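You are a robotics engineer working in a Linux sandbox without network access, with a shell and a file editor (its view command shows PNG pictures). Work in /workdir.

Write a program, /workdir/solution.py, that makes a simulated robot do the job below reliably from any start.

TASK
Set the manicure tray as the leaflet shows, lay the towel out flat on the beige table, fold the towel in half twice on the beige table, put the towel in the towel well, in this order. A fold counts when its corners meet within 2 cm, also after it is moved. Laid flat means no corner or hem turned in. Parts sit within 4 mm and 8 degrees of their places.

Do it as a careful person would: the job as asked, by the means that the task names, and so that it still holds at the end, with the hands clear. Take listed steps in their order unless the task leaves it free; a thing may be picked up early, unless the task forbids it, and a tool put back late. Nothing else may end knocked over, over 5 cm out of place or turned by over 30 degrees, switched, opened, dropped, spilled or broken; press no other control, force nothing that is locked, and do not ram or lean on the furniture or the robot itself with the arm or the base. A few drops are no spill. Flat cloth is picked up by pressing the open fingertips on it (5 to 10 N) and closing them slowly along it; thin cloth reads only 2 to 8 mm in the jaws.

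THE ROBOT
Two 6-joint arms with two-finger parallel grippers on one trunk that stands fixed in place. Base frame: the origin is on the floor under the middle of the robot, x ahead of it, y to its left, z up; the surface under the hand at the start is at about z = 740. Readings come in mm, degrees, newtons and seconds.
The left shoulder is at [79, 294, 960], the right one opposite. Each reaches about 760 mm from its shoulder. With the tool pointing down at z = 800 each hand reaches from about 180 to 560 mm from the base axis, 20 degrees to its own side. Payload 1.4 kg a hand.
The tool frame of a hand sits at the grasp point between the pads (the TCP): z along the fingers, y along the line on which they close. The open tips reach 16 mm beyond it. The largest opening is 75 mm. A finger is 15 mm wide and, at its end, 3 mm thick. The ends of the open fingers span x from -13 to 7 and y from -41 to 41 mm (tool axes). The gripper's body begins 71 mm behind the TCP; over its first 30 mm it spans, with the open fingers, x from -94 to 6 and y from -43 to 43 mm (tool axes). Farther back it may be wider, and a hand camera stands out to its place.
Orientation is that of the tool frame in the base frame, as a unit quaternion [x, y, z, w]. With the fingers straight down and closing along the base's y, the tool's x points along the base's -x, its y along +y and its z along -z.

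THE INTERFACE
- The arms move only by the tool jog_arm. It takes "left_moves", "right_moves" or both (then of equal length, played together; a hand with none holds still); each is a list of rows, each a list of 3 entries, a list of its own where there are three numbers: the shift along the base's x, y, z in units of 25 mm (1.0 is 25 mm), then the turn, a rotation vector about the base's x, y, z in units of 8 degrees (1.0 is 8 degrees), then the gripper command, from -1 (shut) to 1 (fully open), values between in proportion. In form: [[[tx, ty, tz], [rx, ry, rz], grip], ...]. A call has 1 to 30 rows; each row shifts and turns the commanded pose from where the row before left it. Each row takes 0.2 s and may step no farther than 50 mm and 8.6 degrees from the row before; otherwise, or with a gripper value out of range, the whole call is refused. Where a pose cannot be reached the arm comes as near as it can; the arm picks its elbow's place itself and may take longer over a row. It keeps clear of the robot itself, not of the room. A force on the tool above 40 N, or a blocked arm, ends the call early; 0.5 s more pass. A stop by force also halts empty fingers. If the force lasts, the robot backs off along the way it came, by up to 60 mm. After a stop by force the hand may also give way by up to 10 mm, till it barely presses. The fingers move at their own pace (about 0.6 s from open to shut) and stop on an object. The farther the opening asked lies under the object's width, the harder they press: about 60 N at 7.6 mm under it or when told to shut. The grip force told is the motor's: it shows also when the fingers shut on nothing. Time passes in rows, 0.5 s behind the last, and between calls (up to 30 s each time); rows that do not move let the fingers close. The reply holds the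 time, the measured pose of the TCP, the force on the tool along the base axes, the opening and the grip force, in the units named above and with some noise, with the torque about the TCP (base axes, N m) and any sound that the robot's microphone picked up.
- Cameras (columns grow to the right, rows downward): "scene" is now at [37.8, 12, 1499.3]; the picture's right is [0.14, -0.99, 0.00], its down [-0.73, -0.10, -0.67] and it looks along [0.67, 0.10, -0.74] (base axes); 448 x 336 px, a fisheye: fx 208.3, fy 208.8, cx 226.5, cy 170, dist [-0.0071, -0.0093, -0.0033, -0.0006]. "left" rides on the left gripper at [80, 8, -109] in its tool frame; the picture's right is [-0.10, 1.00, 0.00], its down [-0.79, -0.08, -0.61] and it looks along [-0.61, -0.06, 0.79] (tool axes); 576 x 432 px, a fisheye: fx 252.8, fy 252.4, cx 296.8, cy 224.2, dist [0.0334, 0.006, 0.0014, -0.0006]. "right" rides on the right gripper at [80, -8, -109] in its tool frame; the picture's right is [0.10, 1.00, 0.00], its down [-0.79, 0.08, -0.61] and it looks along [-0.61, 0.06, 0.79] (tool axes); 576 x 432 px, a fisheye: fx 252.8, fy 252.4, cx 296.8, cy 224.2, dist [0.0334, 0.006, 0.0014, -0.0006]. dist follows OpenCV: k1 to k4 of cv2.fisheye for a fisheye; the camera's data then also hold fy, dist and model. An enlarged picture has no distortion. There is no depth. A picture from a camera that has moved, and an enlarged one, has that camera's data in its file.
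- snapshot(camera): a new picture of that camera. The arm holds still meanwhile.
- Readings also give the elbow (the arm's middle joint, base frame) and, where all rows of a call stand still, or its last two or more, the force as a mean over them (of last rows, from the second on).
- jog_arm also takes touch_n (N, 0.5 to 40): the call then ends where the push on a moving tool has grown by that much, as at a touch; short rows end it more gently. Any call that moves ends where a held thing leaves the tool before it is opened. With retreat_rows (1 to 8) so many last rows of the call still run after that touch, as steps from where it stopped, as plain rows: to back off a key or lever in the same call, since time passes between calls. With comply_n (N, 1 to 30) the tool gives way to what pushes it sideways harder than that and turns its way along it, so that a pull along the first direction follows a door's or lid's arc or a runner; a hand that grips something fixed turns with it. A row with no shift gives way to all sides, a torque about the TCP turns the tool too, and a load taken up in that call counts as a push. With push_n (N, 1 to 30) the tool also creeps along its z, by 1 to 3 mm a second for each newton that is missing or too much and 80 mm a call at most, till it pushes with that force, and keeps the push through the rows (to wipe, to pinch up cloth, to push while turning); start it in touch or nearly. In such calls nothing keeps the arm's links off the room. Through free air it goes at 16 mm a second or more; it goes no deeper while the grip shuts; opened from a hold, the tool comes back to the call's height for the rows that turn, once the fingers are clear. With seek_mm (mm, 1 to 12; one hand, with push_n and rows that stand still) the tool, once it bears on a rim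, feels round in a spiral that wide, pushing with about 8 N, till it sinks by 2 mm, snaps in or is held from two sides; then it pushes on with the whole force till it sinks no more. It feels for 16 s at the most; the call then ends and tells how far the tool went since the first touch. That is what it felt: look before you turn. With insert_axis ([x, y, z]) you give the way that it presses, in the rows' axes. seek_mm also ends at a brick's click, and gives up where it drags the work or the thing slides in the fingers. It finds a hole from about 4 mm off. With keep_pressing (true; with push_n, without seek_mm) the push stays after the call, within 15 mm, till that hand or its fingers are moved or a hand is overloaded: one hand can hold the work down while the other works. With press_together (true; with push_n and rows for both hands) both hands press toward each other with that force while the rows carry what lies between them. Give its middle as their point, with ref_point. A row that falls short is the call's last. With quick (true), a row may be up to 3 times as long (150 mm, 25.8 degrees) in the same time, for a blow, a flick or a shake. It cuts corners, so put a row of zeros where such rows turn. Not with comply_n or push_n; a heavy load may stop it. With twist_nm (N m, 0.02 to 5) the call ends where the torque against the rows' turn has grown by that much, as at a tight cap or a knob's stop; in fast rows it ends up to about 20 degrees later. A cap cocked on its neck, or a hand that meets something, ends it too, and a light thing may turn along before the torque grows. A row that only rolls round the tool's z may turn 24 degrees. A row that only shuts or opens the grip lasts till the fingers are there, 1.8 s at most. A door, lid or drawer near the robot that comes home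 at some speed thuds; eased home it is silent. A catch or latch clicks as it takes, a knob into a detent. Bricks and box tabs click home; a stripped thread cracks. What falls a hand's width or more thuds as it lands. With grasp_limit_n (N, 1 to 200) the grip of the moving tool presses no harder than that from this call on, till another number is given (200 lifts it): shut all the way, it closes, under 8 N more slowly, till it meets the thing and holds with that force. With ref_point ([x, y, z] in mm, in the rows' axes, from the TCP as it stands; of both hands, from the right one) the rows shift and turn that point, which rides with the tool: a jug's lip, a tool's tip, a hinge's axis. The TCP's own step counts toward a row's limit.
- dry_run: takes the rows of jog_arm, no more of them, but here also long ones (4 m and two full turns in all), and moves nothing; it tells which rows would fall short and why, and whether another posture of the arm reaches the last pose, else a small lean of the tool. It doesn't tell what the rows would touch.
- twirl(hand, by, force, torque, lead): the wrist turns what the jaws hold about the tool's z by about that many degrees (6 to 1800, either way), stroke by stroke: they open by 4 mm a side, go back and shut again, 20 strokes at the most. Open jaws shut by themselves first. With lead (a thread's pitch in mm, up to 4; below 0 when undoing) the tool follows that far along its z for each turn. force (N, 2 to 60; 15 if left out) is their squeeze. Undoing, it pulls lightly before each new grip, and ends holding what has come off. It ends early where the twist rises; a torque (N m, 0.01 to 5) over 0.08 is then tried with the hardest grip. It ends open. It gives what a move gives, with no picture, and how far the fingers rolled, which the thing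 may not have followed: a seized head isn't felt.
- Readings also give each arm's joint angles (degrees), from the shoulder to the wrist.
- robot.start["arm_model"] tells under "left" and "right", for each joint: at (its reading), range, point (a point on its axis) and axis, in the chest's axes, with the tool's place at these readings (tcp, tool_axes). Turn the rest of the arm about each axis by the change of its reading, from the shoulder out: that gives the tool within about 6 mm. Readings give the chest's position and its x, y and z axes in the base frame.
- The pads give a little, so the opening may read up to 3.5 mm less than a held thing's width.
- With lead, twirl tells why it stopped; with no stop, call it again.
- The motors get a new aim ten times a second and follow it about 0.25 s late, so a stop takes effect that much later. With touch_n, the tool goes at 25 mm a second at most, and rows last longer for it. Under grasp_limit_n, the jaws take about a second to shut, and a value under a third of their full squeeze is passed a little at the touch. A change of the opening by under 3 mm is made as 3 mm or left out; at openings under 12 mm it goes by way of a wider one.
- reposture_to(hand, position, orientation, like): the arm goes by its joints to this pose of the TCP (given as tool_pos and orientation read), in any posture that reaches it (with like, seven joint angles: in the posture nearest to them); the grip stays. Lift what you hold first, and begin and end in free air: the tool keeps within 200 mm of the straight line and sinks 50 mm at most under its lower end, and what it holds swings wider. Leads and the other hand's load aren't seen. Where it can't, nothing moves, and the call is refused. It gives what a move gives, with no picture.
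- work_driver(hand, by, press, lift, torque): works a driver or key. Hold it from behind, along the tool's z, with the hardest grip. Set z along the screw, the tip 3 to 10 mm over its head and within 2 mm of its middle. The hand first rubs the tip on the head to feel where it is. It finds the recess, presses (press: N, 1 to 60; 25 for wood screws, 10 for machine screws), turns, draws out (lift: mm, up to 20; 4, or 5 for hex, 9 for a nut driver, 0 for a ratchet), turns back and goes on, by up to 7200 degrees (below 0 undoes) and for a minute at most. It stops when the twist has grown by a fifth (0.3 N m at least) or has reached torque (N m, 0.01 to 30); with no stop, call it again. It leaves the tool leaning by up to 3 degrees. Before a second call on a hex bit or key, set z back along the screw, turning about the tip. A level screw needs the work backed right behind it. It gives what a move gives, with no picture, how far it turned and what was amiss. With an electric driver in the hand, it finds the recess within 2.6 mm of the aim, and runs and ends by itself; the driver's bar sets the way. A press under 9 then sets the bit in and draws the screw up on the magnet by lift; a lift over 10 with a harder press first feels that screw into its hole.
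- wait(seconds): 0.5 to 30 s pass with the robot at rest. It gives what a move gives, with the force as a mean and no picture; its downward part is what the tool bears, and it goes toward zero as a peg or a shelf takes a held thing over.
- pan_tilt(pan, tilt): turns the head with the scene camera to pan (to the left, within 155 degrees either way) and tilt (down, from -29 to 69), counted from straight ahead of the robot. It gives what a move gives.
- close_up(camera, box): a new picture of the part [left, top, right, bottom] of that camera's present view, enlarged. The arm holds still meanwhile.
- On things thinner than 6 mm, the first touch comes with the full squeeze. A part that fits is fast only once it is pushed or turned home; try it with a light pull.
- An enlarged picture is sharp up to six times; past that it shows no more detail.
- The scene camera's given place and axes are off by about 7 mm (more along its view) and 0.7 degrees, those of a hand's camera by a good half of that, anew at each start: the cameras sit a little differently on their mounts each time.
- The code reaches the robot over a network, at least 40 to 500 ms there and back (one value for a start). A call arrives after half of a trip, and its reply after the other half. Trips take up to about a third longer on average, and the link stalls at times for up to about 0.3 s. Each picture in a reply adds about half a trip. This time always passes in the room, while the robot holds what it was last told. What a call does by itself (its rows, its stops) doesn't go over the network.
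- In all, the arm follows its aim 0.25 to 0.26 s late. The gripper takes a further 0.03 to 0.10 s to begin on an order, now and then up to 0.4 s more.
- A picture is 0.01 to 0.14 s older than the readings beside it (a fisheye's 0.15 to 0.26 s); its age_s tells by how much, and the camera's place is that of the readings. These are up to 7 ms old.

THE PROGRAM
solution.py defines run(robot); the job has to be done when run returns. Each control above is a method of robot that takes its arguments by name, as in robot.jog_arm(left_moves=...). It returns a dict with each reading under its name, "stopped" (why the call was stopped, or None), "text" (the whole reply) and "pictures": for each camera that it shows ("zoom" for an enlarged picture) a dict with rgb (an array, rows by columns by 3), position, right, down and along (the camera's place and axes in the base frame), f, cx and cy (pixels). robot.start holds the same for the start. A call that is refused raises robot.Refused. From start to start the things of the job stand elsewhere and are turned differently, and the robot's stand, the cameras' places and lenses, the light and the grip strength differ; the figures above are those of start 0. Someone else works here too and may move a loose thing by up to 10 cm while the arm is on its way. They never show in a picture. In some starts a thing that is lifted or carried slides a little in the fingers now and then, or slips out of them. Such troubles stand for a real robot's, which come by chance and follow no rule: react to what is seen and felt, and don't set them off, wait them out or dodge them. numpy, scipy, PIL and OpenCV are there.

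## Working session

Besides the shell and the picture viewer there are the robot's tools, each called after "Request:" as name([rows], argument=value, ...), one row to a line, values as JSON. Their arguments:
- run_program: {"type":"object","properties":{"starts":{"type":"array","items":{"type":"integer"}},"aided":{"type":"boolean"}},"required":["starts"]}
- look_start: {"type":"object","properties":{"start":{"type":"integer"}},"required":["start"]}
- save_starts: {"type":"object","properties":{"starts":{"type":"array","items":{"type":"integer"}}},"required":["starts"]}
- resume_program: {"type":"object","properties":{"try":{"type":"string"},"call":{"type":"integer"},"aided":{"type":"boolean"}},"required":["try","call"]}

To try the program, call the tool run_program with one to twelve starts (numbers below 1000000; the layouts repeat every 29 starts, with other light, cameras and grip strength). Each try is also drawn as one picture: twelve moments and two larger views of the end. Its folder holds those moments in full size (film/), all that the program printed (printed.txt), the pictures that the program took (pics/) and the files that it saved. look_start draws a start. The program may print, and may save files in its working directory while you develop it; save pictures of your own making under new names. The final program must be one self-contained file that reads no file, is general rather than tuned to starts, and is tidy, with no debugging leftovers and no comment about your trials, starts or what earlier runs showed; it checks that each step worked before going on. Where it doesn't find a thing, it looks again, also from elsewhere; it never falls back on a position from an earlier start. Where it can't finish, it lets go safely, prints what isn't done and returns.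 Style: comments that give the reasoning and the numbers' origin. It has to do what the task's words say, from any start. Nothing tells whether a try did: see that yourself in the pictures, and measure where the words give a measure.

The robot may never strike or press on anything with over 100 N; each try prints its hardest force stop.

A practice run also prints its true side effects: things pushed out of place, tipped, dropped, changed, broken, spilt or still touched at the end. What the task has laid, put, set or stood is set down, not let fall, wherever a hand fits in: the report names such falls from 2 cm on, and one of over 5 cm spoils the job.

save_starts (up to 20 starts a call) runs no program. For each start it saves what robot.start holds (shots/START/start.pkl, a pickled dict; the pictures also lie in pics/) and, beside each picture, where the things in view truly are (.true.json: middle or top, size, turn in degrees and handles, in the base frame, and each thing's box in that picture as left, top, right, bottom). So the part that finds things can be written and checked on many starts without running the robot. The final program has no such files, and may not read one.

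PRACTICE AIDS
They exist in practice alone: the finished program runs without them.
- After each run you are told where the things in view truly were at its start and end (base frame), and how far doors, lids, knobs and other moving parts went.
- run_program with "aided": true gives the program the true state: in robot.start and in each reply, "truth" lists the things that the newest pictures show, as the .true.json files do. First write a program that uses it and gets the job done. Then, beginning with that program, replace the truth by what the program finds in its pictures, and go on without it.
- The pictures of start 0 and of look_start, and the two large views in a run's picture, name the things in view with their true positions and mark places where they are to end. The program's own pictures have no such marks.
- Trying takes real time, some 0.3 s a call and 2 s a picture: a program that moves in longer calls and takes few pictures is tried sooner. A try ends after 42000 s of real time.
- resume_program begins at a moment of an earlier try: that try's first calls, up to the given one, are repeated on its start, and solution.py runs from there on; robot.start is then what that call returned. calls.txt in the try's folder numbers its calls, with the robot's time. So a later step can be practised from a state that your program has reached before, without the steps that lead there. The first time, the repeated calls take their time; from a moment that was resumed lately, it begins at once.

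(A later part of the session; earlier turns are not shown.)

```bash
cd /workdir && ls && wc -l src/*.py tools/*.py && cat src/a_geom.py src/b_cam.py
```

```text
b.sh
exp1.py
exp10.py
exp11.py
exp12.py
exp13.py
exp14.py
exp15.py
exp16.py
exp2.py
exp3.py
exp4.py
exp5.py
exp6.py
exp7.py
exp8.py
exp9.py
pics
runs
s.sh
shots
solution.py
src
st.sh
start0
tools
v
   114 src/a_geom.py
    49 src/b_cam.py
    61 src/c_edges.py
   127 src/d_tray.py
   265 src/e_arm.py
   161 src/f_room.py
   232 src/g_rig.py
   209 src/m_cloth.py
   223 src/n_towel.py
    14 tools/build.py
     9 tools/ck.py
    17 tools/common.py
    57 tools/dev.py
    72 tools/devcloth.py
    18 tools/kin0.py
     9 tools/ls.py
    29 tools/mock.py
     9 tools/mont.py
    17 tools/t1.py
    15 tools/t10.py
    32 tools/t11.py
    23 tools/t12.py
    21 tools/t13.py
    14 tools/t14.py
    17 tools/t2.py
    11 tools/t3.py
    16 tools/t4.py
    17 tools/t5.py
    39 tools/t6.py
    33 tools/t7.py
    22 tools/t8.py
    10 tools/t9.py
  1962 total
import math
import re
import time

import cv2
import numpy as np
from scipy import ndimage, optimize, spatial
from scipy.sparse import csgraph
from scipy.spatial.transform import Rotation

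TABLE_Z = 740.0
UP = np.array([0.0, 0.0, 1.0])
DOWN_TOOL = np.diag([-1.0, 1.0, -1.0])      # fingers down, closing along the base's y


def unit(v):
    v = np.asarray(v, float)
    return v / (np.linalg.norm(v) + 1e-12)


def rot(vec):
    """Rotation matrix of a rotation vector in radians."""
    return cv2.Rodrigues(np.asarray(vec, float).reshape(3, 1))[0]


def rotvec(R):
    return Rotation.from_matrix(R).as_rotvec()


def rx(deg):
    c, s = math.cos(math.radians(deg)), math.sin(math.radians(deg))
    return np.array([[1, 0, 0], [0, c, -s], [0, s, c]])


def ry(deg):
    c, s = math.cos(math.radians(deg)), math.sin(math.radians(deg))
    return np.array([[c, 0, s], [0, 1, 0], [-s, 0, c]])


def rz(deg):
    c, s = math.cos(math.radians(deg)), math.sin(math.radians(deg))
    return np.array([[c, -s, 0], [s, c, 0], [0, 0, 1]])


def wrap(deg, period=360.0):
    return (deg + period / 2) % period - period / 2


def tool_R(yaw=0.0, pitch=0.0, roll=0.0):
    """Tool axes: fingers down, tipped outward by pitch and sideways by roll, then turned by yaw."""
    return rz(yaw) @ ry(-pitch) @ rx(roll) @ DOWN_TOOL


# Link lengths and joint ranges are those of robot.start["arm_model"], moved to
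# the posture in which the upper arm stands upright and the tool points down.
SIDE = {"left": 1.0, "right": -1.0}
UPPER_ARM = 264.0
FOREARM = np.array([245.0, 0.0, 60.0])
WRIST_DROP = 74.0
TCP_FROM_WRIST = np.array([44.0, 0.0, 166.3])
JOINT_LOW = np.array([-148.0, -88.0, -88.0, -178.0, -88.0, -118.0])
JOINT_HIGH = np.array([148.0, 118.0, 85.0, -2.0, 88.0, 118.0])


def joints_of(hand, reading):
    """Six angles about the base's own axes from the seven that are read."""
    s = SIDE[hand]
    return np.array([-s * reading[0], reading[1], reading[3] - 90, reading[4] - 90,
                     s * (reading[5] - 90), s * reading[6]])


def forward(hand, q, links=False):
    R = rz(q[0])
    shoulder = np.array([60.0, 300.0 * SIDE[hand], 960.0]) + R[:, 0] * 20.0
    R = R @ ry(q[1])
    elbow = shoulder + R[:, 2] * UPPER_ARM
    R = R @ ry(q[2])
    pitch_joint = elbow + R @ FOREARM
    R = R @ ry(q[3])
    wrist = pitch_joint - R[:, 2] * WRIST_DROP
    R = R @ rx(q[4]) @ rz(q[5]) @ DOWN_TOOL
    p = wrist + R @ TCP_FROM_WRIST
    return (p, R, [shoulder, elbow, pitch_joint, wrist]) if links else (p, R)


def inverse(hand, p, R):
    """Joint angles (elbow up) for a tool pose, or None if it lies too far away."""
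    w = p - R @ TCP_FROM_WRIST - np.array([60.0, 300.0 * SIDE[hand], 960.0])
    q1 = math.degrees(math.atan2(w[1], w[0]))
    M = rz(-q1) @ R @ DOWN_TOOL
    q5 = math.degrees(math.asin(max(-1.0, min(1.0, -M[1, 2]))))
    pitch = math.atan2(M[0, 2], M[2, 2])
    q6 = math.degrees(math.atan2(M[1, 0], M[1, 1]))
    r = math.hypot(w[0], w[1]) - 20.0 + WRIST_DROP * math.sin(pitch)
    z = w[2] + WRIST_DROP * math.cos(pitch)
    fore, d = math.hypot(FOREARM[0], FOREARM[2]), math.hypot(r, z)
    c = (d * d - UPPER_ARM ** 2 - fore ** 2) / (2 * UPPER_ARM * fore)
    if abs(c) > 1:
        return None
    bend = math.acos(c)
    q2 = math.degrees(math.atan2(r, z) - math.atan2(fore * math.sin(bend), UPPER_ARM + fore * c))
    q3 = math.degrees(bend - math.atan2(FOREARM[0], FOREARM[2]))
    return np.array([q1, q2, q3, math.degrees(pitch) - q2 - q3, q5, q6])


def joint_margin(q):
    """Degrees to the nearest joint limit; a nearly straight elbow counts as one."""
    bend = q[2] + math.degrees(math.atan2(FOREARM[0], FOREARM[2]))
    return float(min((q - JOINT_LOW).min(), (JOINT_HIGH - q).min(), (bend - 14.0) / 2))


def reach_margin(hand, p, R):
    q = inverse(hand, p, R)
    return -90.0 if q is None else joint_margin(q)


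class View:
    """One picture with its camera: maps between pixels and the base frame."""

    def __init__(self, pic):
        self.rgb = np.asarray(pic["rgb"])
        self.p = np.array(pic["position"], float)
        u, _, vt = np.linalg.svd(np.column_stack([pic["right"], pic["down"], pic["along"]]))
        self.R = u @ vt
        self.f = np.array([pic["f"], pic.get("fy", pic["f"])], float)
        self.c = np.array([pic["cx"], pic["cy"]], float)
        self.dist = np.array(pic["dist"], float) if pic.get("model") == "fisheye" else None

    def _bend(self, theta):
        t2, k = theta * theta, self.dist
        return theta * (1 + t2 * (k[0] + t2 * (k[1] + t2 * (k[2] + t2 * k[3]))))

    def pixels(self, X):
        """Pixels of points given in the camera's own axes."""
        if self.dist is None:
            return X[..., :2] / np.maximum(X[..., 2:], 1e-3) * self.f + self.c
        r = np.hypot(X[..., 0], X[..., 1]) + 1e-9
        theta = np.minimum(np.arctan2(r, X[..., 2]), 1.6)
        return X[..., :2] * (self._bend(theta) / r)[..., None] * self.f + self.c

    def project(self, P):
        return self.pixels((np.asarray(P, float) - self.p) @ self.R)

    def own_rays(self, px):
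        m = (np.asarray(px, float) - self.c) / self.f
        r = np.linalg.norm(m, axis=-1, keepdims=True) + 1e-9
        theta = np.arctan(r) if self.dist is None else r.copy()
        if self.dist is not None:
            for _ in range(8):
                theta = np.minimum(theta + r - self._bend(theta), 1.6)
        return np.concatenate([m / r * np.sin(theta), np.cos(theta)], -1)

    def rays(self, px):
        return self.own_rays(px) @ self.R.T

    def on_plane(self, px, z):
        d = self.rays(px)
        return self.p + d * ((z - self.p[2]) / np.minimum(d[..., 2], -1e-3))[..., None]

    def inside(self, px, border=2):
        h, w = self.rgb.shape[:2]
        return ((px[..., 0] >= border) & (px[..., 0] <= w - 1 - border)
                & (px[..., 1] >= border) & (px[..., 1] <= h - 1 - border))
```

```bash
cd /workdir && cat src/e_arm.py src/f_room.py
```

```text
class Trouble(Exception):
    """A step did not work; the caller looks again and retries, or gives up."""


def between(a, b, t):
    """The pose a fraction t of the way from pose a to pose b."""
    return a[0] + (b[0] - a[0]) * t, rot(rotvec(b[1] @ a[1].T) * t) @ a[1]


def pose_gap(a, b):
    cos = (np.sum(a[1] * b[1]) - 1) / 2
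    return np.linalg.norm(b[0] - a[0]), math.degrees(math.acos(max(-1.0, min(1.0, cos))))


def line(poses, step, turn=6.0):
    """Poses along straight lines through the given ones, one for each row of 0.2 s."""
    out = []
    for a, b in zip(poses[:-1], poses[1:]):
        mm, deg = pose_gap(a, b)
        n = int(max(mm / step, deg / turn)) + 1
        out += [between(a, b, (i + 1) / n) for i in range(n)]
    return out


def grip_for(opening):
    return float(np.clip(opening / 37.5 - 1, -1, 1))


# Friction leaves each joint about this many degrees behind its command, and each
# gives way like a spring of so many N m per radian; both were read off the arm.
FRICTION_LAG = np.array([0.25, 1.1, 0.9, 0.7, 0.85, 0.85])
STIFFNESS = np.array([80.0, 80.0, 80.0, 10.0, 10.0, 10.0])
EMPTY = 1.5                                     # jaws that read less than this hold nothing
TIP = 16.0                                      # the fingertips' reach beyond the TCP
# Corrections of an arm, all found anew from pictures of the tray: six joint zeros, their
# play and their sag (degrees), the shift (mm) and lean (degrees) of the arm's foot, and the
# shift and turn of the camera on its mount. Their usual values, and their spread:
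CORRECTION_START = np.r_[np.zeros(6), -0.16, -0.08, -0.03, -0.02, -0.12, -0.08,
                         -0.1, 0.25, 0.35, -0.85, -0.5, 0.0, 0.0, 0.0, 0.0, 0.0, -1.0, np.zeros(6)]
CORRECTION_SPREAD = np.r_[[3.0] * 6, [0.06] * 6, [0.3] * 6, [5.0] * 3, [0.4] * 2, [3.5] * 3, [0.35] * 3]


def corrected_joints(q, lean, fix):
    """True joint angles from those read: each joint sags in step with the weight's lever on it."""
    r = np.radians(q)
    pitch = r[1] + r[2] + r[3]
    lever = np.array([r[0], math.sin(r[1]), math.cos(r[1] + r[2]), math.sin(pitch), math.sin(r[4]) * math.cos(pitch),
                      math.sin(pitch) * math.sin(r[5]) + math.cos(pitch) * math.cos(r[5]) * math.sin(r[4])])
    return q + fix[:6] + fix[6:12] * lean + fix[12:18] * lever


def footing(hand, fix):
    """Turn and shift that take the arm's own frame to the frame of the table."""
    foot, R = np.array([60.0, 300.0 * SIDE[hand], 900.0]), rx(fix[21]) @ ry(fix[22])
    return R, foot + fix[18:21] - R @ foot


def drive(plans, **options):
    """Plays commanded joint angles and grips, {arm: (commands, grips)}, for one arm or both."""
    arms = list(plans)
    todo = [{arm: (forward(arm.hand, plans[arm][0][k]), float(plans[arm][1][k])) for arm in arms}
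            for k in range(len(plans[arms[0]][0]))]
    while todo:
        steps, last = [], {arm: (arm.command, arm.grip) for arm in arms}
        for step in todo:
            # A row may be 50 mm and 8.6 degrees long at the most.
            n = int(max(max(mm / 48.0, deg / 8.3) for mm, deg in (pose_gap(last[arm][0], step[arm][0]) for arm in arms))) + 1
            steps += [{arm: (between(last[arm][0], step[arm][0], (i + 1) / n), step[arm][1]) for arm in arms} for i in range(n)]
            last = step
        count = math.ceil(len(steps) / math.ceil(len(steps) / 30))
        moves = {arm.hand + "_moves": jog_rows(arm.command, [step[arm] for step in steps[:count]]) for arm in arms}
        reply = arms[0].robot.jog_arm(**moves, **options)
        for arm in arms:
            arm.command, arm.grip = steps[count - 1][arm]
            arm.read(reply)
        why = reply.get("stopped") or next((text for name, text in reply.items() if "out of reach" in name), None)
        if why:
            for arm in arms:
                arm.resume(reply)
            # Cloth that settles in the jaws ends a call just as a thing that falls out does.
            if "left the tool" not in why or min(arm.opening for arm in arms) < EMPTY:
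                raise Trouble("the arm stopped: %s" % why)
            count = int(re.search(r"row (\d+)", why).group(1))
        todo = steps[count:]


def jog_rows(pose, steps):
    rows = []
    for (p, R), grip in steps:
        rows.append([((p - pose[0]) / 25).tolist(), (np.degrees(rotvec(R @ pose[1].T)) / 8).tolist(), grip])
        pose = p, R
    return rows


class Arm:
    """Moves one arm through true poses, making up for its reading errors and its friction."""

    def __init__(self, robot, hand):
        self.robot, self.hand = robot, hand
        self.set_fix(CORRECTION_START.copy())
        self.grip = 1.0
        self.load = np.zeros((0, 4))            # spheres (tool axes, radius) over what it carries
        self.command = self._read_pose(robot.start)
        self.lead = np.zeros(6)                 # how far the command runs ahead of each joint
        self.read(robot.start)
        view = View(robot.start["pictures"][hand])
        p, R = self.command
        self.mount = R.T @ (view.p - p), R.T @ view.R

    def set_fix(self, fix):
        self.fix, self.foot = fix, footing(self.hand, fix)

    def _read_pose(self, reply):
        return (np.array(reply[self.hand + "_tool_pos"], float),
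                Rotation.from_quat(reply[self.hand + "_orientation"]).as_matrix())

    def _joints(self, pose, reply):
        q = inverse(self.hand, *pose)
        return joints_of(self.hand, reply[self.hand + "_joint angles"]) if q is None else q

    def read(self, reply):
        self.q = self._joints(self._read_pose(reply), reply)
        self.lag = self._joints(self.command, reply) - self.q
        self.opening = float(reply[self.hand + "_opening"])
        self.force = np.array(reply[self.hand + "_contact_force"], float)

    def resume(self, reply):
        """After a stop the command is not known; give the present pose as a new one."""
        self.command, self.lead = self._read_pose(reply), np.zeros(6)
        try:
            reply = self.robot.reposture_to(hand=self.hand, position=self.command[0].tolist(),
                                            orientation=list(reply[self.hand + "_orientation"]),
                                            like=list(reply[self.hand + "_joint angles"]))
        except self.robot.Refused:
            pass
        self.read(reply)

    @property
    def lean(self):
        """Which way each joint's play is taken up, from -1 to 1."""
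        return np.clip(self.lag / (0.6 * FRICTION_LAG), -1, 1)

    def joints(self):
        return corrected_joints(self.q, self.lean, self.fix)

    def forward(self, q):
        p, axes = forward(self.hand, q)
        return self.foot[0] @ p + self.foot[1], self.foot[0] @ axes

    def inverse(self, p, axes):
        return inverse(self.hand, self.foot[0].T @ (p - self.foot[1]), self.foot[0].T @ axes)

    def pose(self):
        return self.forward(self.joints())

    def heading(self, p):
        return math.degrees(math.atan2(p[1] - 300.0 * SIDE[self.hand], p[0] - 60.0))

    def camera_in_tool(self, fix=None):
        fix = self.fix if fix is None else fix
        return self.mount[0] + fix[23:26], rot(np.radians(fix[26:29])) @ self.mount[1]

    def _to_reading(self, q_true, lean):
        return q_true - (corrected_joints(q_true, lean, self.fix) - q_true)

    def margin(self, q):
        """Degrees left to the nearest joint limit at true joint angles."""
        return -90.0 if q is None else joint_margin(q - self.fix[:6])

    def commands(self, joints, start=None):
        """Commands that lead each joint through true angles by most of its friction lag."""
        out, last = [], self.joints() if start is None else start
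        for q in joints:
            moving = np.abs(q - last) > 0.04
            self.lead = np.where(moving, 0.8 * FRICTION_LAG * np.sign(q - last), self.lead)
            last = np.where(moving, q, last)
            out.append(self._to_reading(q, self.lead / FRICTION_LAG) + self.lead)
        return out

    def play(self, joints, opening=None, still=1, **options):
        commands = self.commands(joints)
        commands += commands[-1:] * still
        drive({self: (commands, [self.grip if opening is None else grip_for(opening)] * len(commands))}, **options)

    def solve(self, poses):
        joints = [self.inverse(*pose) for pose in poses]
        if any(self.margin(q) < -2 for q in joints):
            raise Trouble("a pose on the way is out of reach")
        return joints

    def through(self, poses, step=25.0, turn=6.0, opening=None, still=1, **options):
        """Straight lines from where the tool is through true poses; step is mm a row."""
        self.play(self.solve(line([self.pose()] + list(poses), step, turn)), opening, still, **options)

    def curve(self, corners, step=35.0, start=None):
        """Joint angles on straight lines in joint space, easing in and out."""
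        joints, last = [], self.joints() if start is None else start
        for q in corners:
            mm, deg = pose_gap(forward(self.hand, last), forward(self.hand, q))
            n = int(1.3 * max(mm / step, deg / 7.0, np.abs(q - last).max() / 8.0)) + 1
            joints += [last + (q - last) * (k - 0.08 * math.sin(2 * math.pi * k)) for k in np.arange(1, n + 1) / n]
            last = q
        return joints

    def swing(self, corners, opening=None, step=35.0):
        self.play(self.curve(corners, step), opening)

    def settle(self, p, R, mm=0.8, tries=5):
        """Brings the tool at rest to a true pose in free air, joint by joint."""
        want = self.solve([(p, R)])[0]
        for _ in range(tries):
            far, deg = pose_gap(self.pose(), (p, R))
            if far < mm and deg < 0.6 * mm:
                break
            miss = want - self.joints()
            # A joint that is already pulled the right way needs only the missing
            # angle; one that has to turn back must cross its dead band first.
            pulled = self.lag * np.sign(miss) > 0.6 * FRICTION_LAG
            lead = np.where(pulled, self.lag, 0.8 * FRICTION_LAG * np.sign(miss))
            there = np.abs(miss) < np.array([0.05, 0.05, 0.06, 0.12, 0.15, 0.25])
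            self.lead = np.where(there, 0.7 * self.lag, lead)
            drive({self: ([self.q + np.where(there, 0.0, miss) + self.lead] * 2, [self.grip] * 2)})
        return pose_gap(self.pose(), (p, R))[0]

    def pressing(self, force):
        """How far each joint's command must run ahead to push with this force at the fingertips."""
        q = self.joints()
        tips = [p + R[:, 2] * TIP for p, R in (self.forward(q + d) for d in np.vstack([np.zeros(6), 0.01 * np.eye(6)]))]
        torque = (np.array(tips[1:]) - tips[0]) @ np.asarray(force, float) / math.radians(0.01) / 1000
        return np.degrees(torque / STIFFNESS)

    def jaws(self, opening, rows=2, **options):
        """Sets the opening in mm while the arm holds still."""
        self.grip = grip_for(opening)
        still = [[[0, 0, 0], [0, 0, 0], self.grip]] * rows
        self.read(self.robot.jog_arm(**{self.hand + "_moves": still}, **options))
        return self.opening

    def _placed(self, pic):
        view = View(pic)
        p, R = self.pose()
        mount_p, mount_R = self.camera_in_tool()
        view.p, view.R = p + R @ mount_p, R @ mount_R
        return view

    def look(self):
        """A picture from the hand's camera, with the camera's corrected place."""
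        return self._placed(self.robot.snapshot(camera=self.hand)["pictures"][self.hand])

    def look_closely(self, view, points, border=12):
        """An enlarged picture of the part of a view that holds these points."""
        box = box_around(view, points, border, 96)
        return self._placed(self.robot.close_up(camera=self.hand, box=box)["pictures"]["zoom"])


def box_around(view, points, border, least):
    """A square box inside the picture; least is the side at which enlarging stays sharp."""
    px = view.project(points)
    low, high = px.min(0), px.max(0)
    size = np.array(view.rgb.shape[1::-1], float)
    half = min(max((high - low).max() / 2 + border, least / 2), size.min() / 2 - 1)
    middle = np.clip((low + high) / 2, half, size - half - 1)
    return [int(round(v)) for v in np.r_[middle - half, middle + half]]


def hand_shape():
    """Spheres (x, y, z, radius; tool axes) over the shut gripper, and how each moves as it opens.

    A finger is a wedge: its back edge slants to x = -94 and it thickens from 3 to 33 mm."""
    spheres = []
    for z, back in ((16, -9), (8, -14), (-1, -21), (-10, -30), (-19, -40), (-28, -52), (-37, -70), (-46, -94), (-57, -94)):
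        for x in np.linspace(back, 6, int((6 - back) / 13) + 2):
            spheres += [(x, side * y, z, 0, side) for y in (0, 3 + 0.4 * (16 - z)) for side in (-0.5, 0.5)]
    spheres = [(x, 2 * y, z, r, side) for x, y, z, r, side in spheres]
    spheres += [(x, y, -73, 14, 0) for x in (-82, -56, -30, -6) for y in (-33, -11, 11, 33)]       # rail
    spheres += [(-44, 0, z, 31, 0) for z in (-100, -130, -160)] + [(-82, 0, -100, 18, 0)]          # motors
    spheres += [(x, 0, -124, 12, 0) for x in (10, 35, 60)] + [(88, y, -120, 17, 0) for y in (-8, 8)]  # camera
    return np.array(spheres, float)


HAND_SHAPE = hand_shape()


def arm_shapes(arm, joints, opening, as_read=False):
    """Centres and radii of spheres over the hand, what it carries and the links, for each set of joint angles."""
    own = np.vstack([HAND_SHAPE[:, :3] + HAND_SHAPE[:, 4:] * [0, opening, 0], arm.load[:, :3]])
    centres = []
    for q in joints:
        q = q - arm.fix[:6] if as_read else q
        p, R, (shoulder, elbow, joint, wrist) = forward(arm.hand, q, links=True)
        outward = (rz(q[0]) @ ry(q[1] + q[2] + q[3]))[:, 0]
        links = [wrist + 35 * outward, wrist + 62 * outward, joint, joint + 45 * outward, (shoulder + 2 * elbow) / 3]
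        centres.append(np.vstack([own @ R.T + p, links, elbow + np.outer([0.0, 0.2, 0.4, 0.6, 0.8], joint - elbow)]))
    centres = np.array(centres) if as_read else np.array(centres) @ arm.foot[0].T + arm.foot[1]
    return centres, np.r_[HAND_SHAPE[:, 3], arm.load[:, 3], 36, 36, 44, 36, 44, 52, 48, 44, 42, 42]


def gaps_to(solids, shapes):
    centres, radii = shapes
    gaps, middles = np.full(len(centres), 999.0), centres[:, :len(HAND_SHAPE)].mean(1)
    for solid in solids:
        # The whole hand lies within 170 mm of its middle; farther things can only meet the links.
        near = solid.distance(middles) < 230
        gaps = np.minimum(gaps, (solid.distance(centres[:, -10:]) - radii[-10:]).min(1))
        if near.any():
            gaps[near] = np.minimum(gaps[near], (solid.distance(centres[near]) - radii).min(1))
    return gaps


def gaps_between(shapes, other):
    """Gaps from many postures of one arm to one of the other, less 10 mm for their sway."""
    centres, radii = shapes
    # Every third of the fingers' points will do for this.
    own, far = (np.nonzero((r > 0) | (np.arange(len(r)) % 3 == 0))[0] for r in (radii, other[1]))
    apart = spatial.distance.cdist(centres[:, own].reshape(-1, 3), other[0][far]) - other[1][far]
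    return (apart.min(1).reshape(len(centres), -1) - radii[own]).min(1) - 10


class Solid:
    """A box, or a cylinder about its own z, that the arms keep clear of."""

    def __init__(self, centre, R, half, cylinder=False):
        self.centre, self.R, self.half, self.cylinder = np.array(centre, float), R, np.array(half, float), cylinder

    def distance(self, points):
        d = np.abs((points - self.centre) @ self.R)
        if self.cylinder:
            d = np.stack([np.hypot(d[..., 0], d[..., 1]) - self.half[0], d[..., 2] - self.half[2]], -1)
        else:
            d = d - self.half
        return np.linalg.norm(np.maximum(d, 0), axis=-1) + np.minimum(d.max(-1), 0)


def upright_box(low, high):
    return Solid((np.array(low) + high) / 2, np.eye(3), (np.array(high) - low) / 2)


class Room:
    """What stands around the arms, and ways between it."""

    def __init__(self, arms):
        self.arms = arms
        self.solids = {}
        # The robot's own beam, mast and arm feet, as far as its self-check keeps an arm off them.
        self.body = [upright_box([-100, -440, 745], [163, 440, 856]), Solid([10, 0, 1200], np.eye(3), [63, 63, 400], True)]
        self.body += [Solid([60, 300 * side, 920], np.eye(3), [60, 60, 75], True) for side in SIDE.values()]

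    def other_arm(self, arm):
        other = next(a for a in self.arms.values() if a is not arm)
        centres, radii = arm_shapes(other, [other.joints()], other.opening)
        return centres[0], radii

    def gaps(self, arm, joints, opening, skip=()):
        """For each set of joint angles the least distance to anything, the other arm included."""
        gaps, shapes = self.gaps_to_things(arm, joints, opening, skip)
        return np.minimum(gaps, gaps_between(shapes, self.other_arm(arm)))

    def gaps_to_things(self, arm, joints, opening, skip=()):
        centres, radii = shapes = arm_shapes(arm, joints, opening)
        # The fingertips have to work near the table, so there the gap counts from their
        # own level: it is only asked that the rest of the hand stays higher up.
        slack = np.zeros(len(radii))
        slack[:len(HAND_SHAPE)] = np.clip(HAND_SHAPE[:, 2] + 40, 0, 56) * 0.5
        slack[len(HAND_SHAPE):len(HAND_SHAPE) + len(arm.load)] = 30
        # The self-check goes by the joints' readings, not by their true angles.
        return np.min([(centres[..., 2] - radii + slack).min(1) - TABLE_Z,
                       gaps_to([solid for name, solid in self.solids.items() if name not in skip], shapes),
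                       gaps_to(self.body, shapes) + 12, gaps_to(self.body, arm_shapes(arm, joints, opening, True))], 0), shapes

    def route(self, arm, goal, opening, start=None, skip=(), keep=25.0):
        """Corners in joint space of a short way to goal that keeps so many mm off things.

        The shortest way through a set of likely and random postures is tried leg by leg."""
        start = arm.joints() if start is None else start
        ends = self.gaps(arm, [start, goal], opening, skip)
        ends_p = np.array([arm.forward(q)[0] for q in (start, goal)])

        def clear(joints):
            away = np.linalg.norm(np.array([arm.forward(q)[0] for q in joints])[:, None] - ends_p, axis=2)
            need = np.minimum(keep, (np.minimum(ends, 12.0) - 3.0 + 0.1 * away).min(1))
            return self.gaps(arm, joints, opening, skip) >= need

        def raised(q, mm):
            p, R = arm.forward(q)
            for lean in (0, 15, 30):
                heading = rz(arm.heading(p))
                up = arm.inverse(p + mm * UP, heading @ ry(-lean) @ heading.T @ R)
                if arm.margin(up) > 2:
                    return up
            return q

        if clear(arm.curve([goal], 25.0, start)).all():
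            return [goal]
        rng = np.random.default_rng(0)
        vias = [raised(q, mm) for q in (start, (start + goal) / 2, goal) for mm in (40, 90, 160)]
        vias += [np.array([q[0], -10, -5, -20, 0, q[5]]) for q in (start, goal)]
        vias += [start + (goal - start) * rng.uniform() + rng.normal(0, 0.3 + k / 70, 6) * [20, 20, 20, 25, 20, 40]
                 - [0, 12, 0, 0, 0, 0] for k in range(90)]
        vias += [arm.inverse(p + rng.normal(0, 50, 3) + 50 * UP, R) for p, R in map(arm.forward, (start, goal)) for _ in range(25)]
        vias = np.array([q for q in vias if arm.margin(q) > 2])
        nodes = np.vstack([start, goal, vias[clear(vias)]])
        cost = spatial.distance.squareform(spatial.distance.pdist(nodes * [1, 1, 1, 0.6, 0.6, 0.3]) + 8.0)
        tried = set()
        for _ in range(60):
            before = csgraph.dijkstra(cost, indices=1, return_predecessors=True)[1]
            if before[0] < 0:
                break
            way = [0]
            while way[-1] != 1:
                way.append(before[way[-1]])
            for a, b in zip(way[:-1], way[1:]):
                if (a, b) not in tried and not clear(arm.curve([nodes[b]], 25.0, nodes[a])).all():
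                    cost[a, b] = cost[b, a] = 0.0
                    break
                tried.add((a, b))
            else:
                return list(nodes[way[1:]])
        if keep > 8:
            return self.route(arm, goal, opening, start, skip, keep - 9)
        raise Trouble("no clear way for the %s arm" % arm.hand)

    def travel(self, arm, goal, opening=None, step=35.0, skip=()):
        widest = max(arm.opening, opening or 0.0)
        arm.swing(self.route(arm, goal, widest, skip=skip), opening, step)
```

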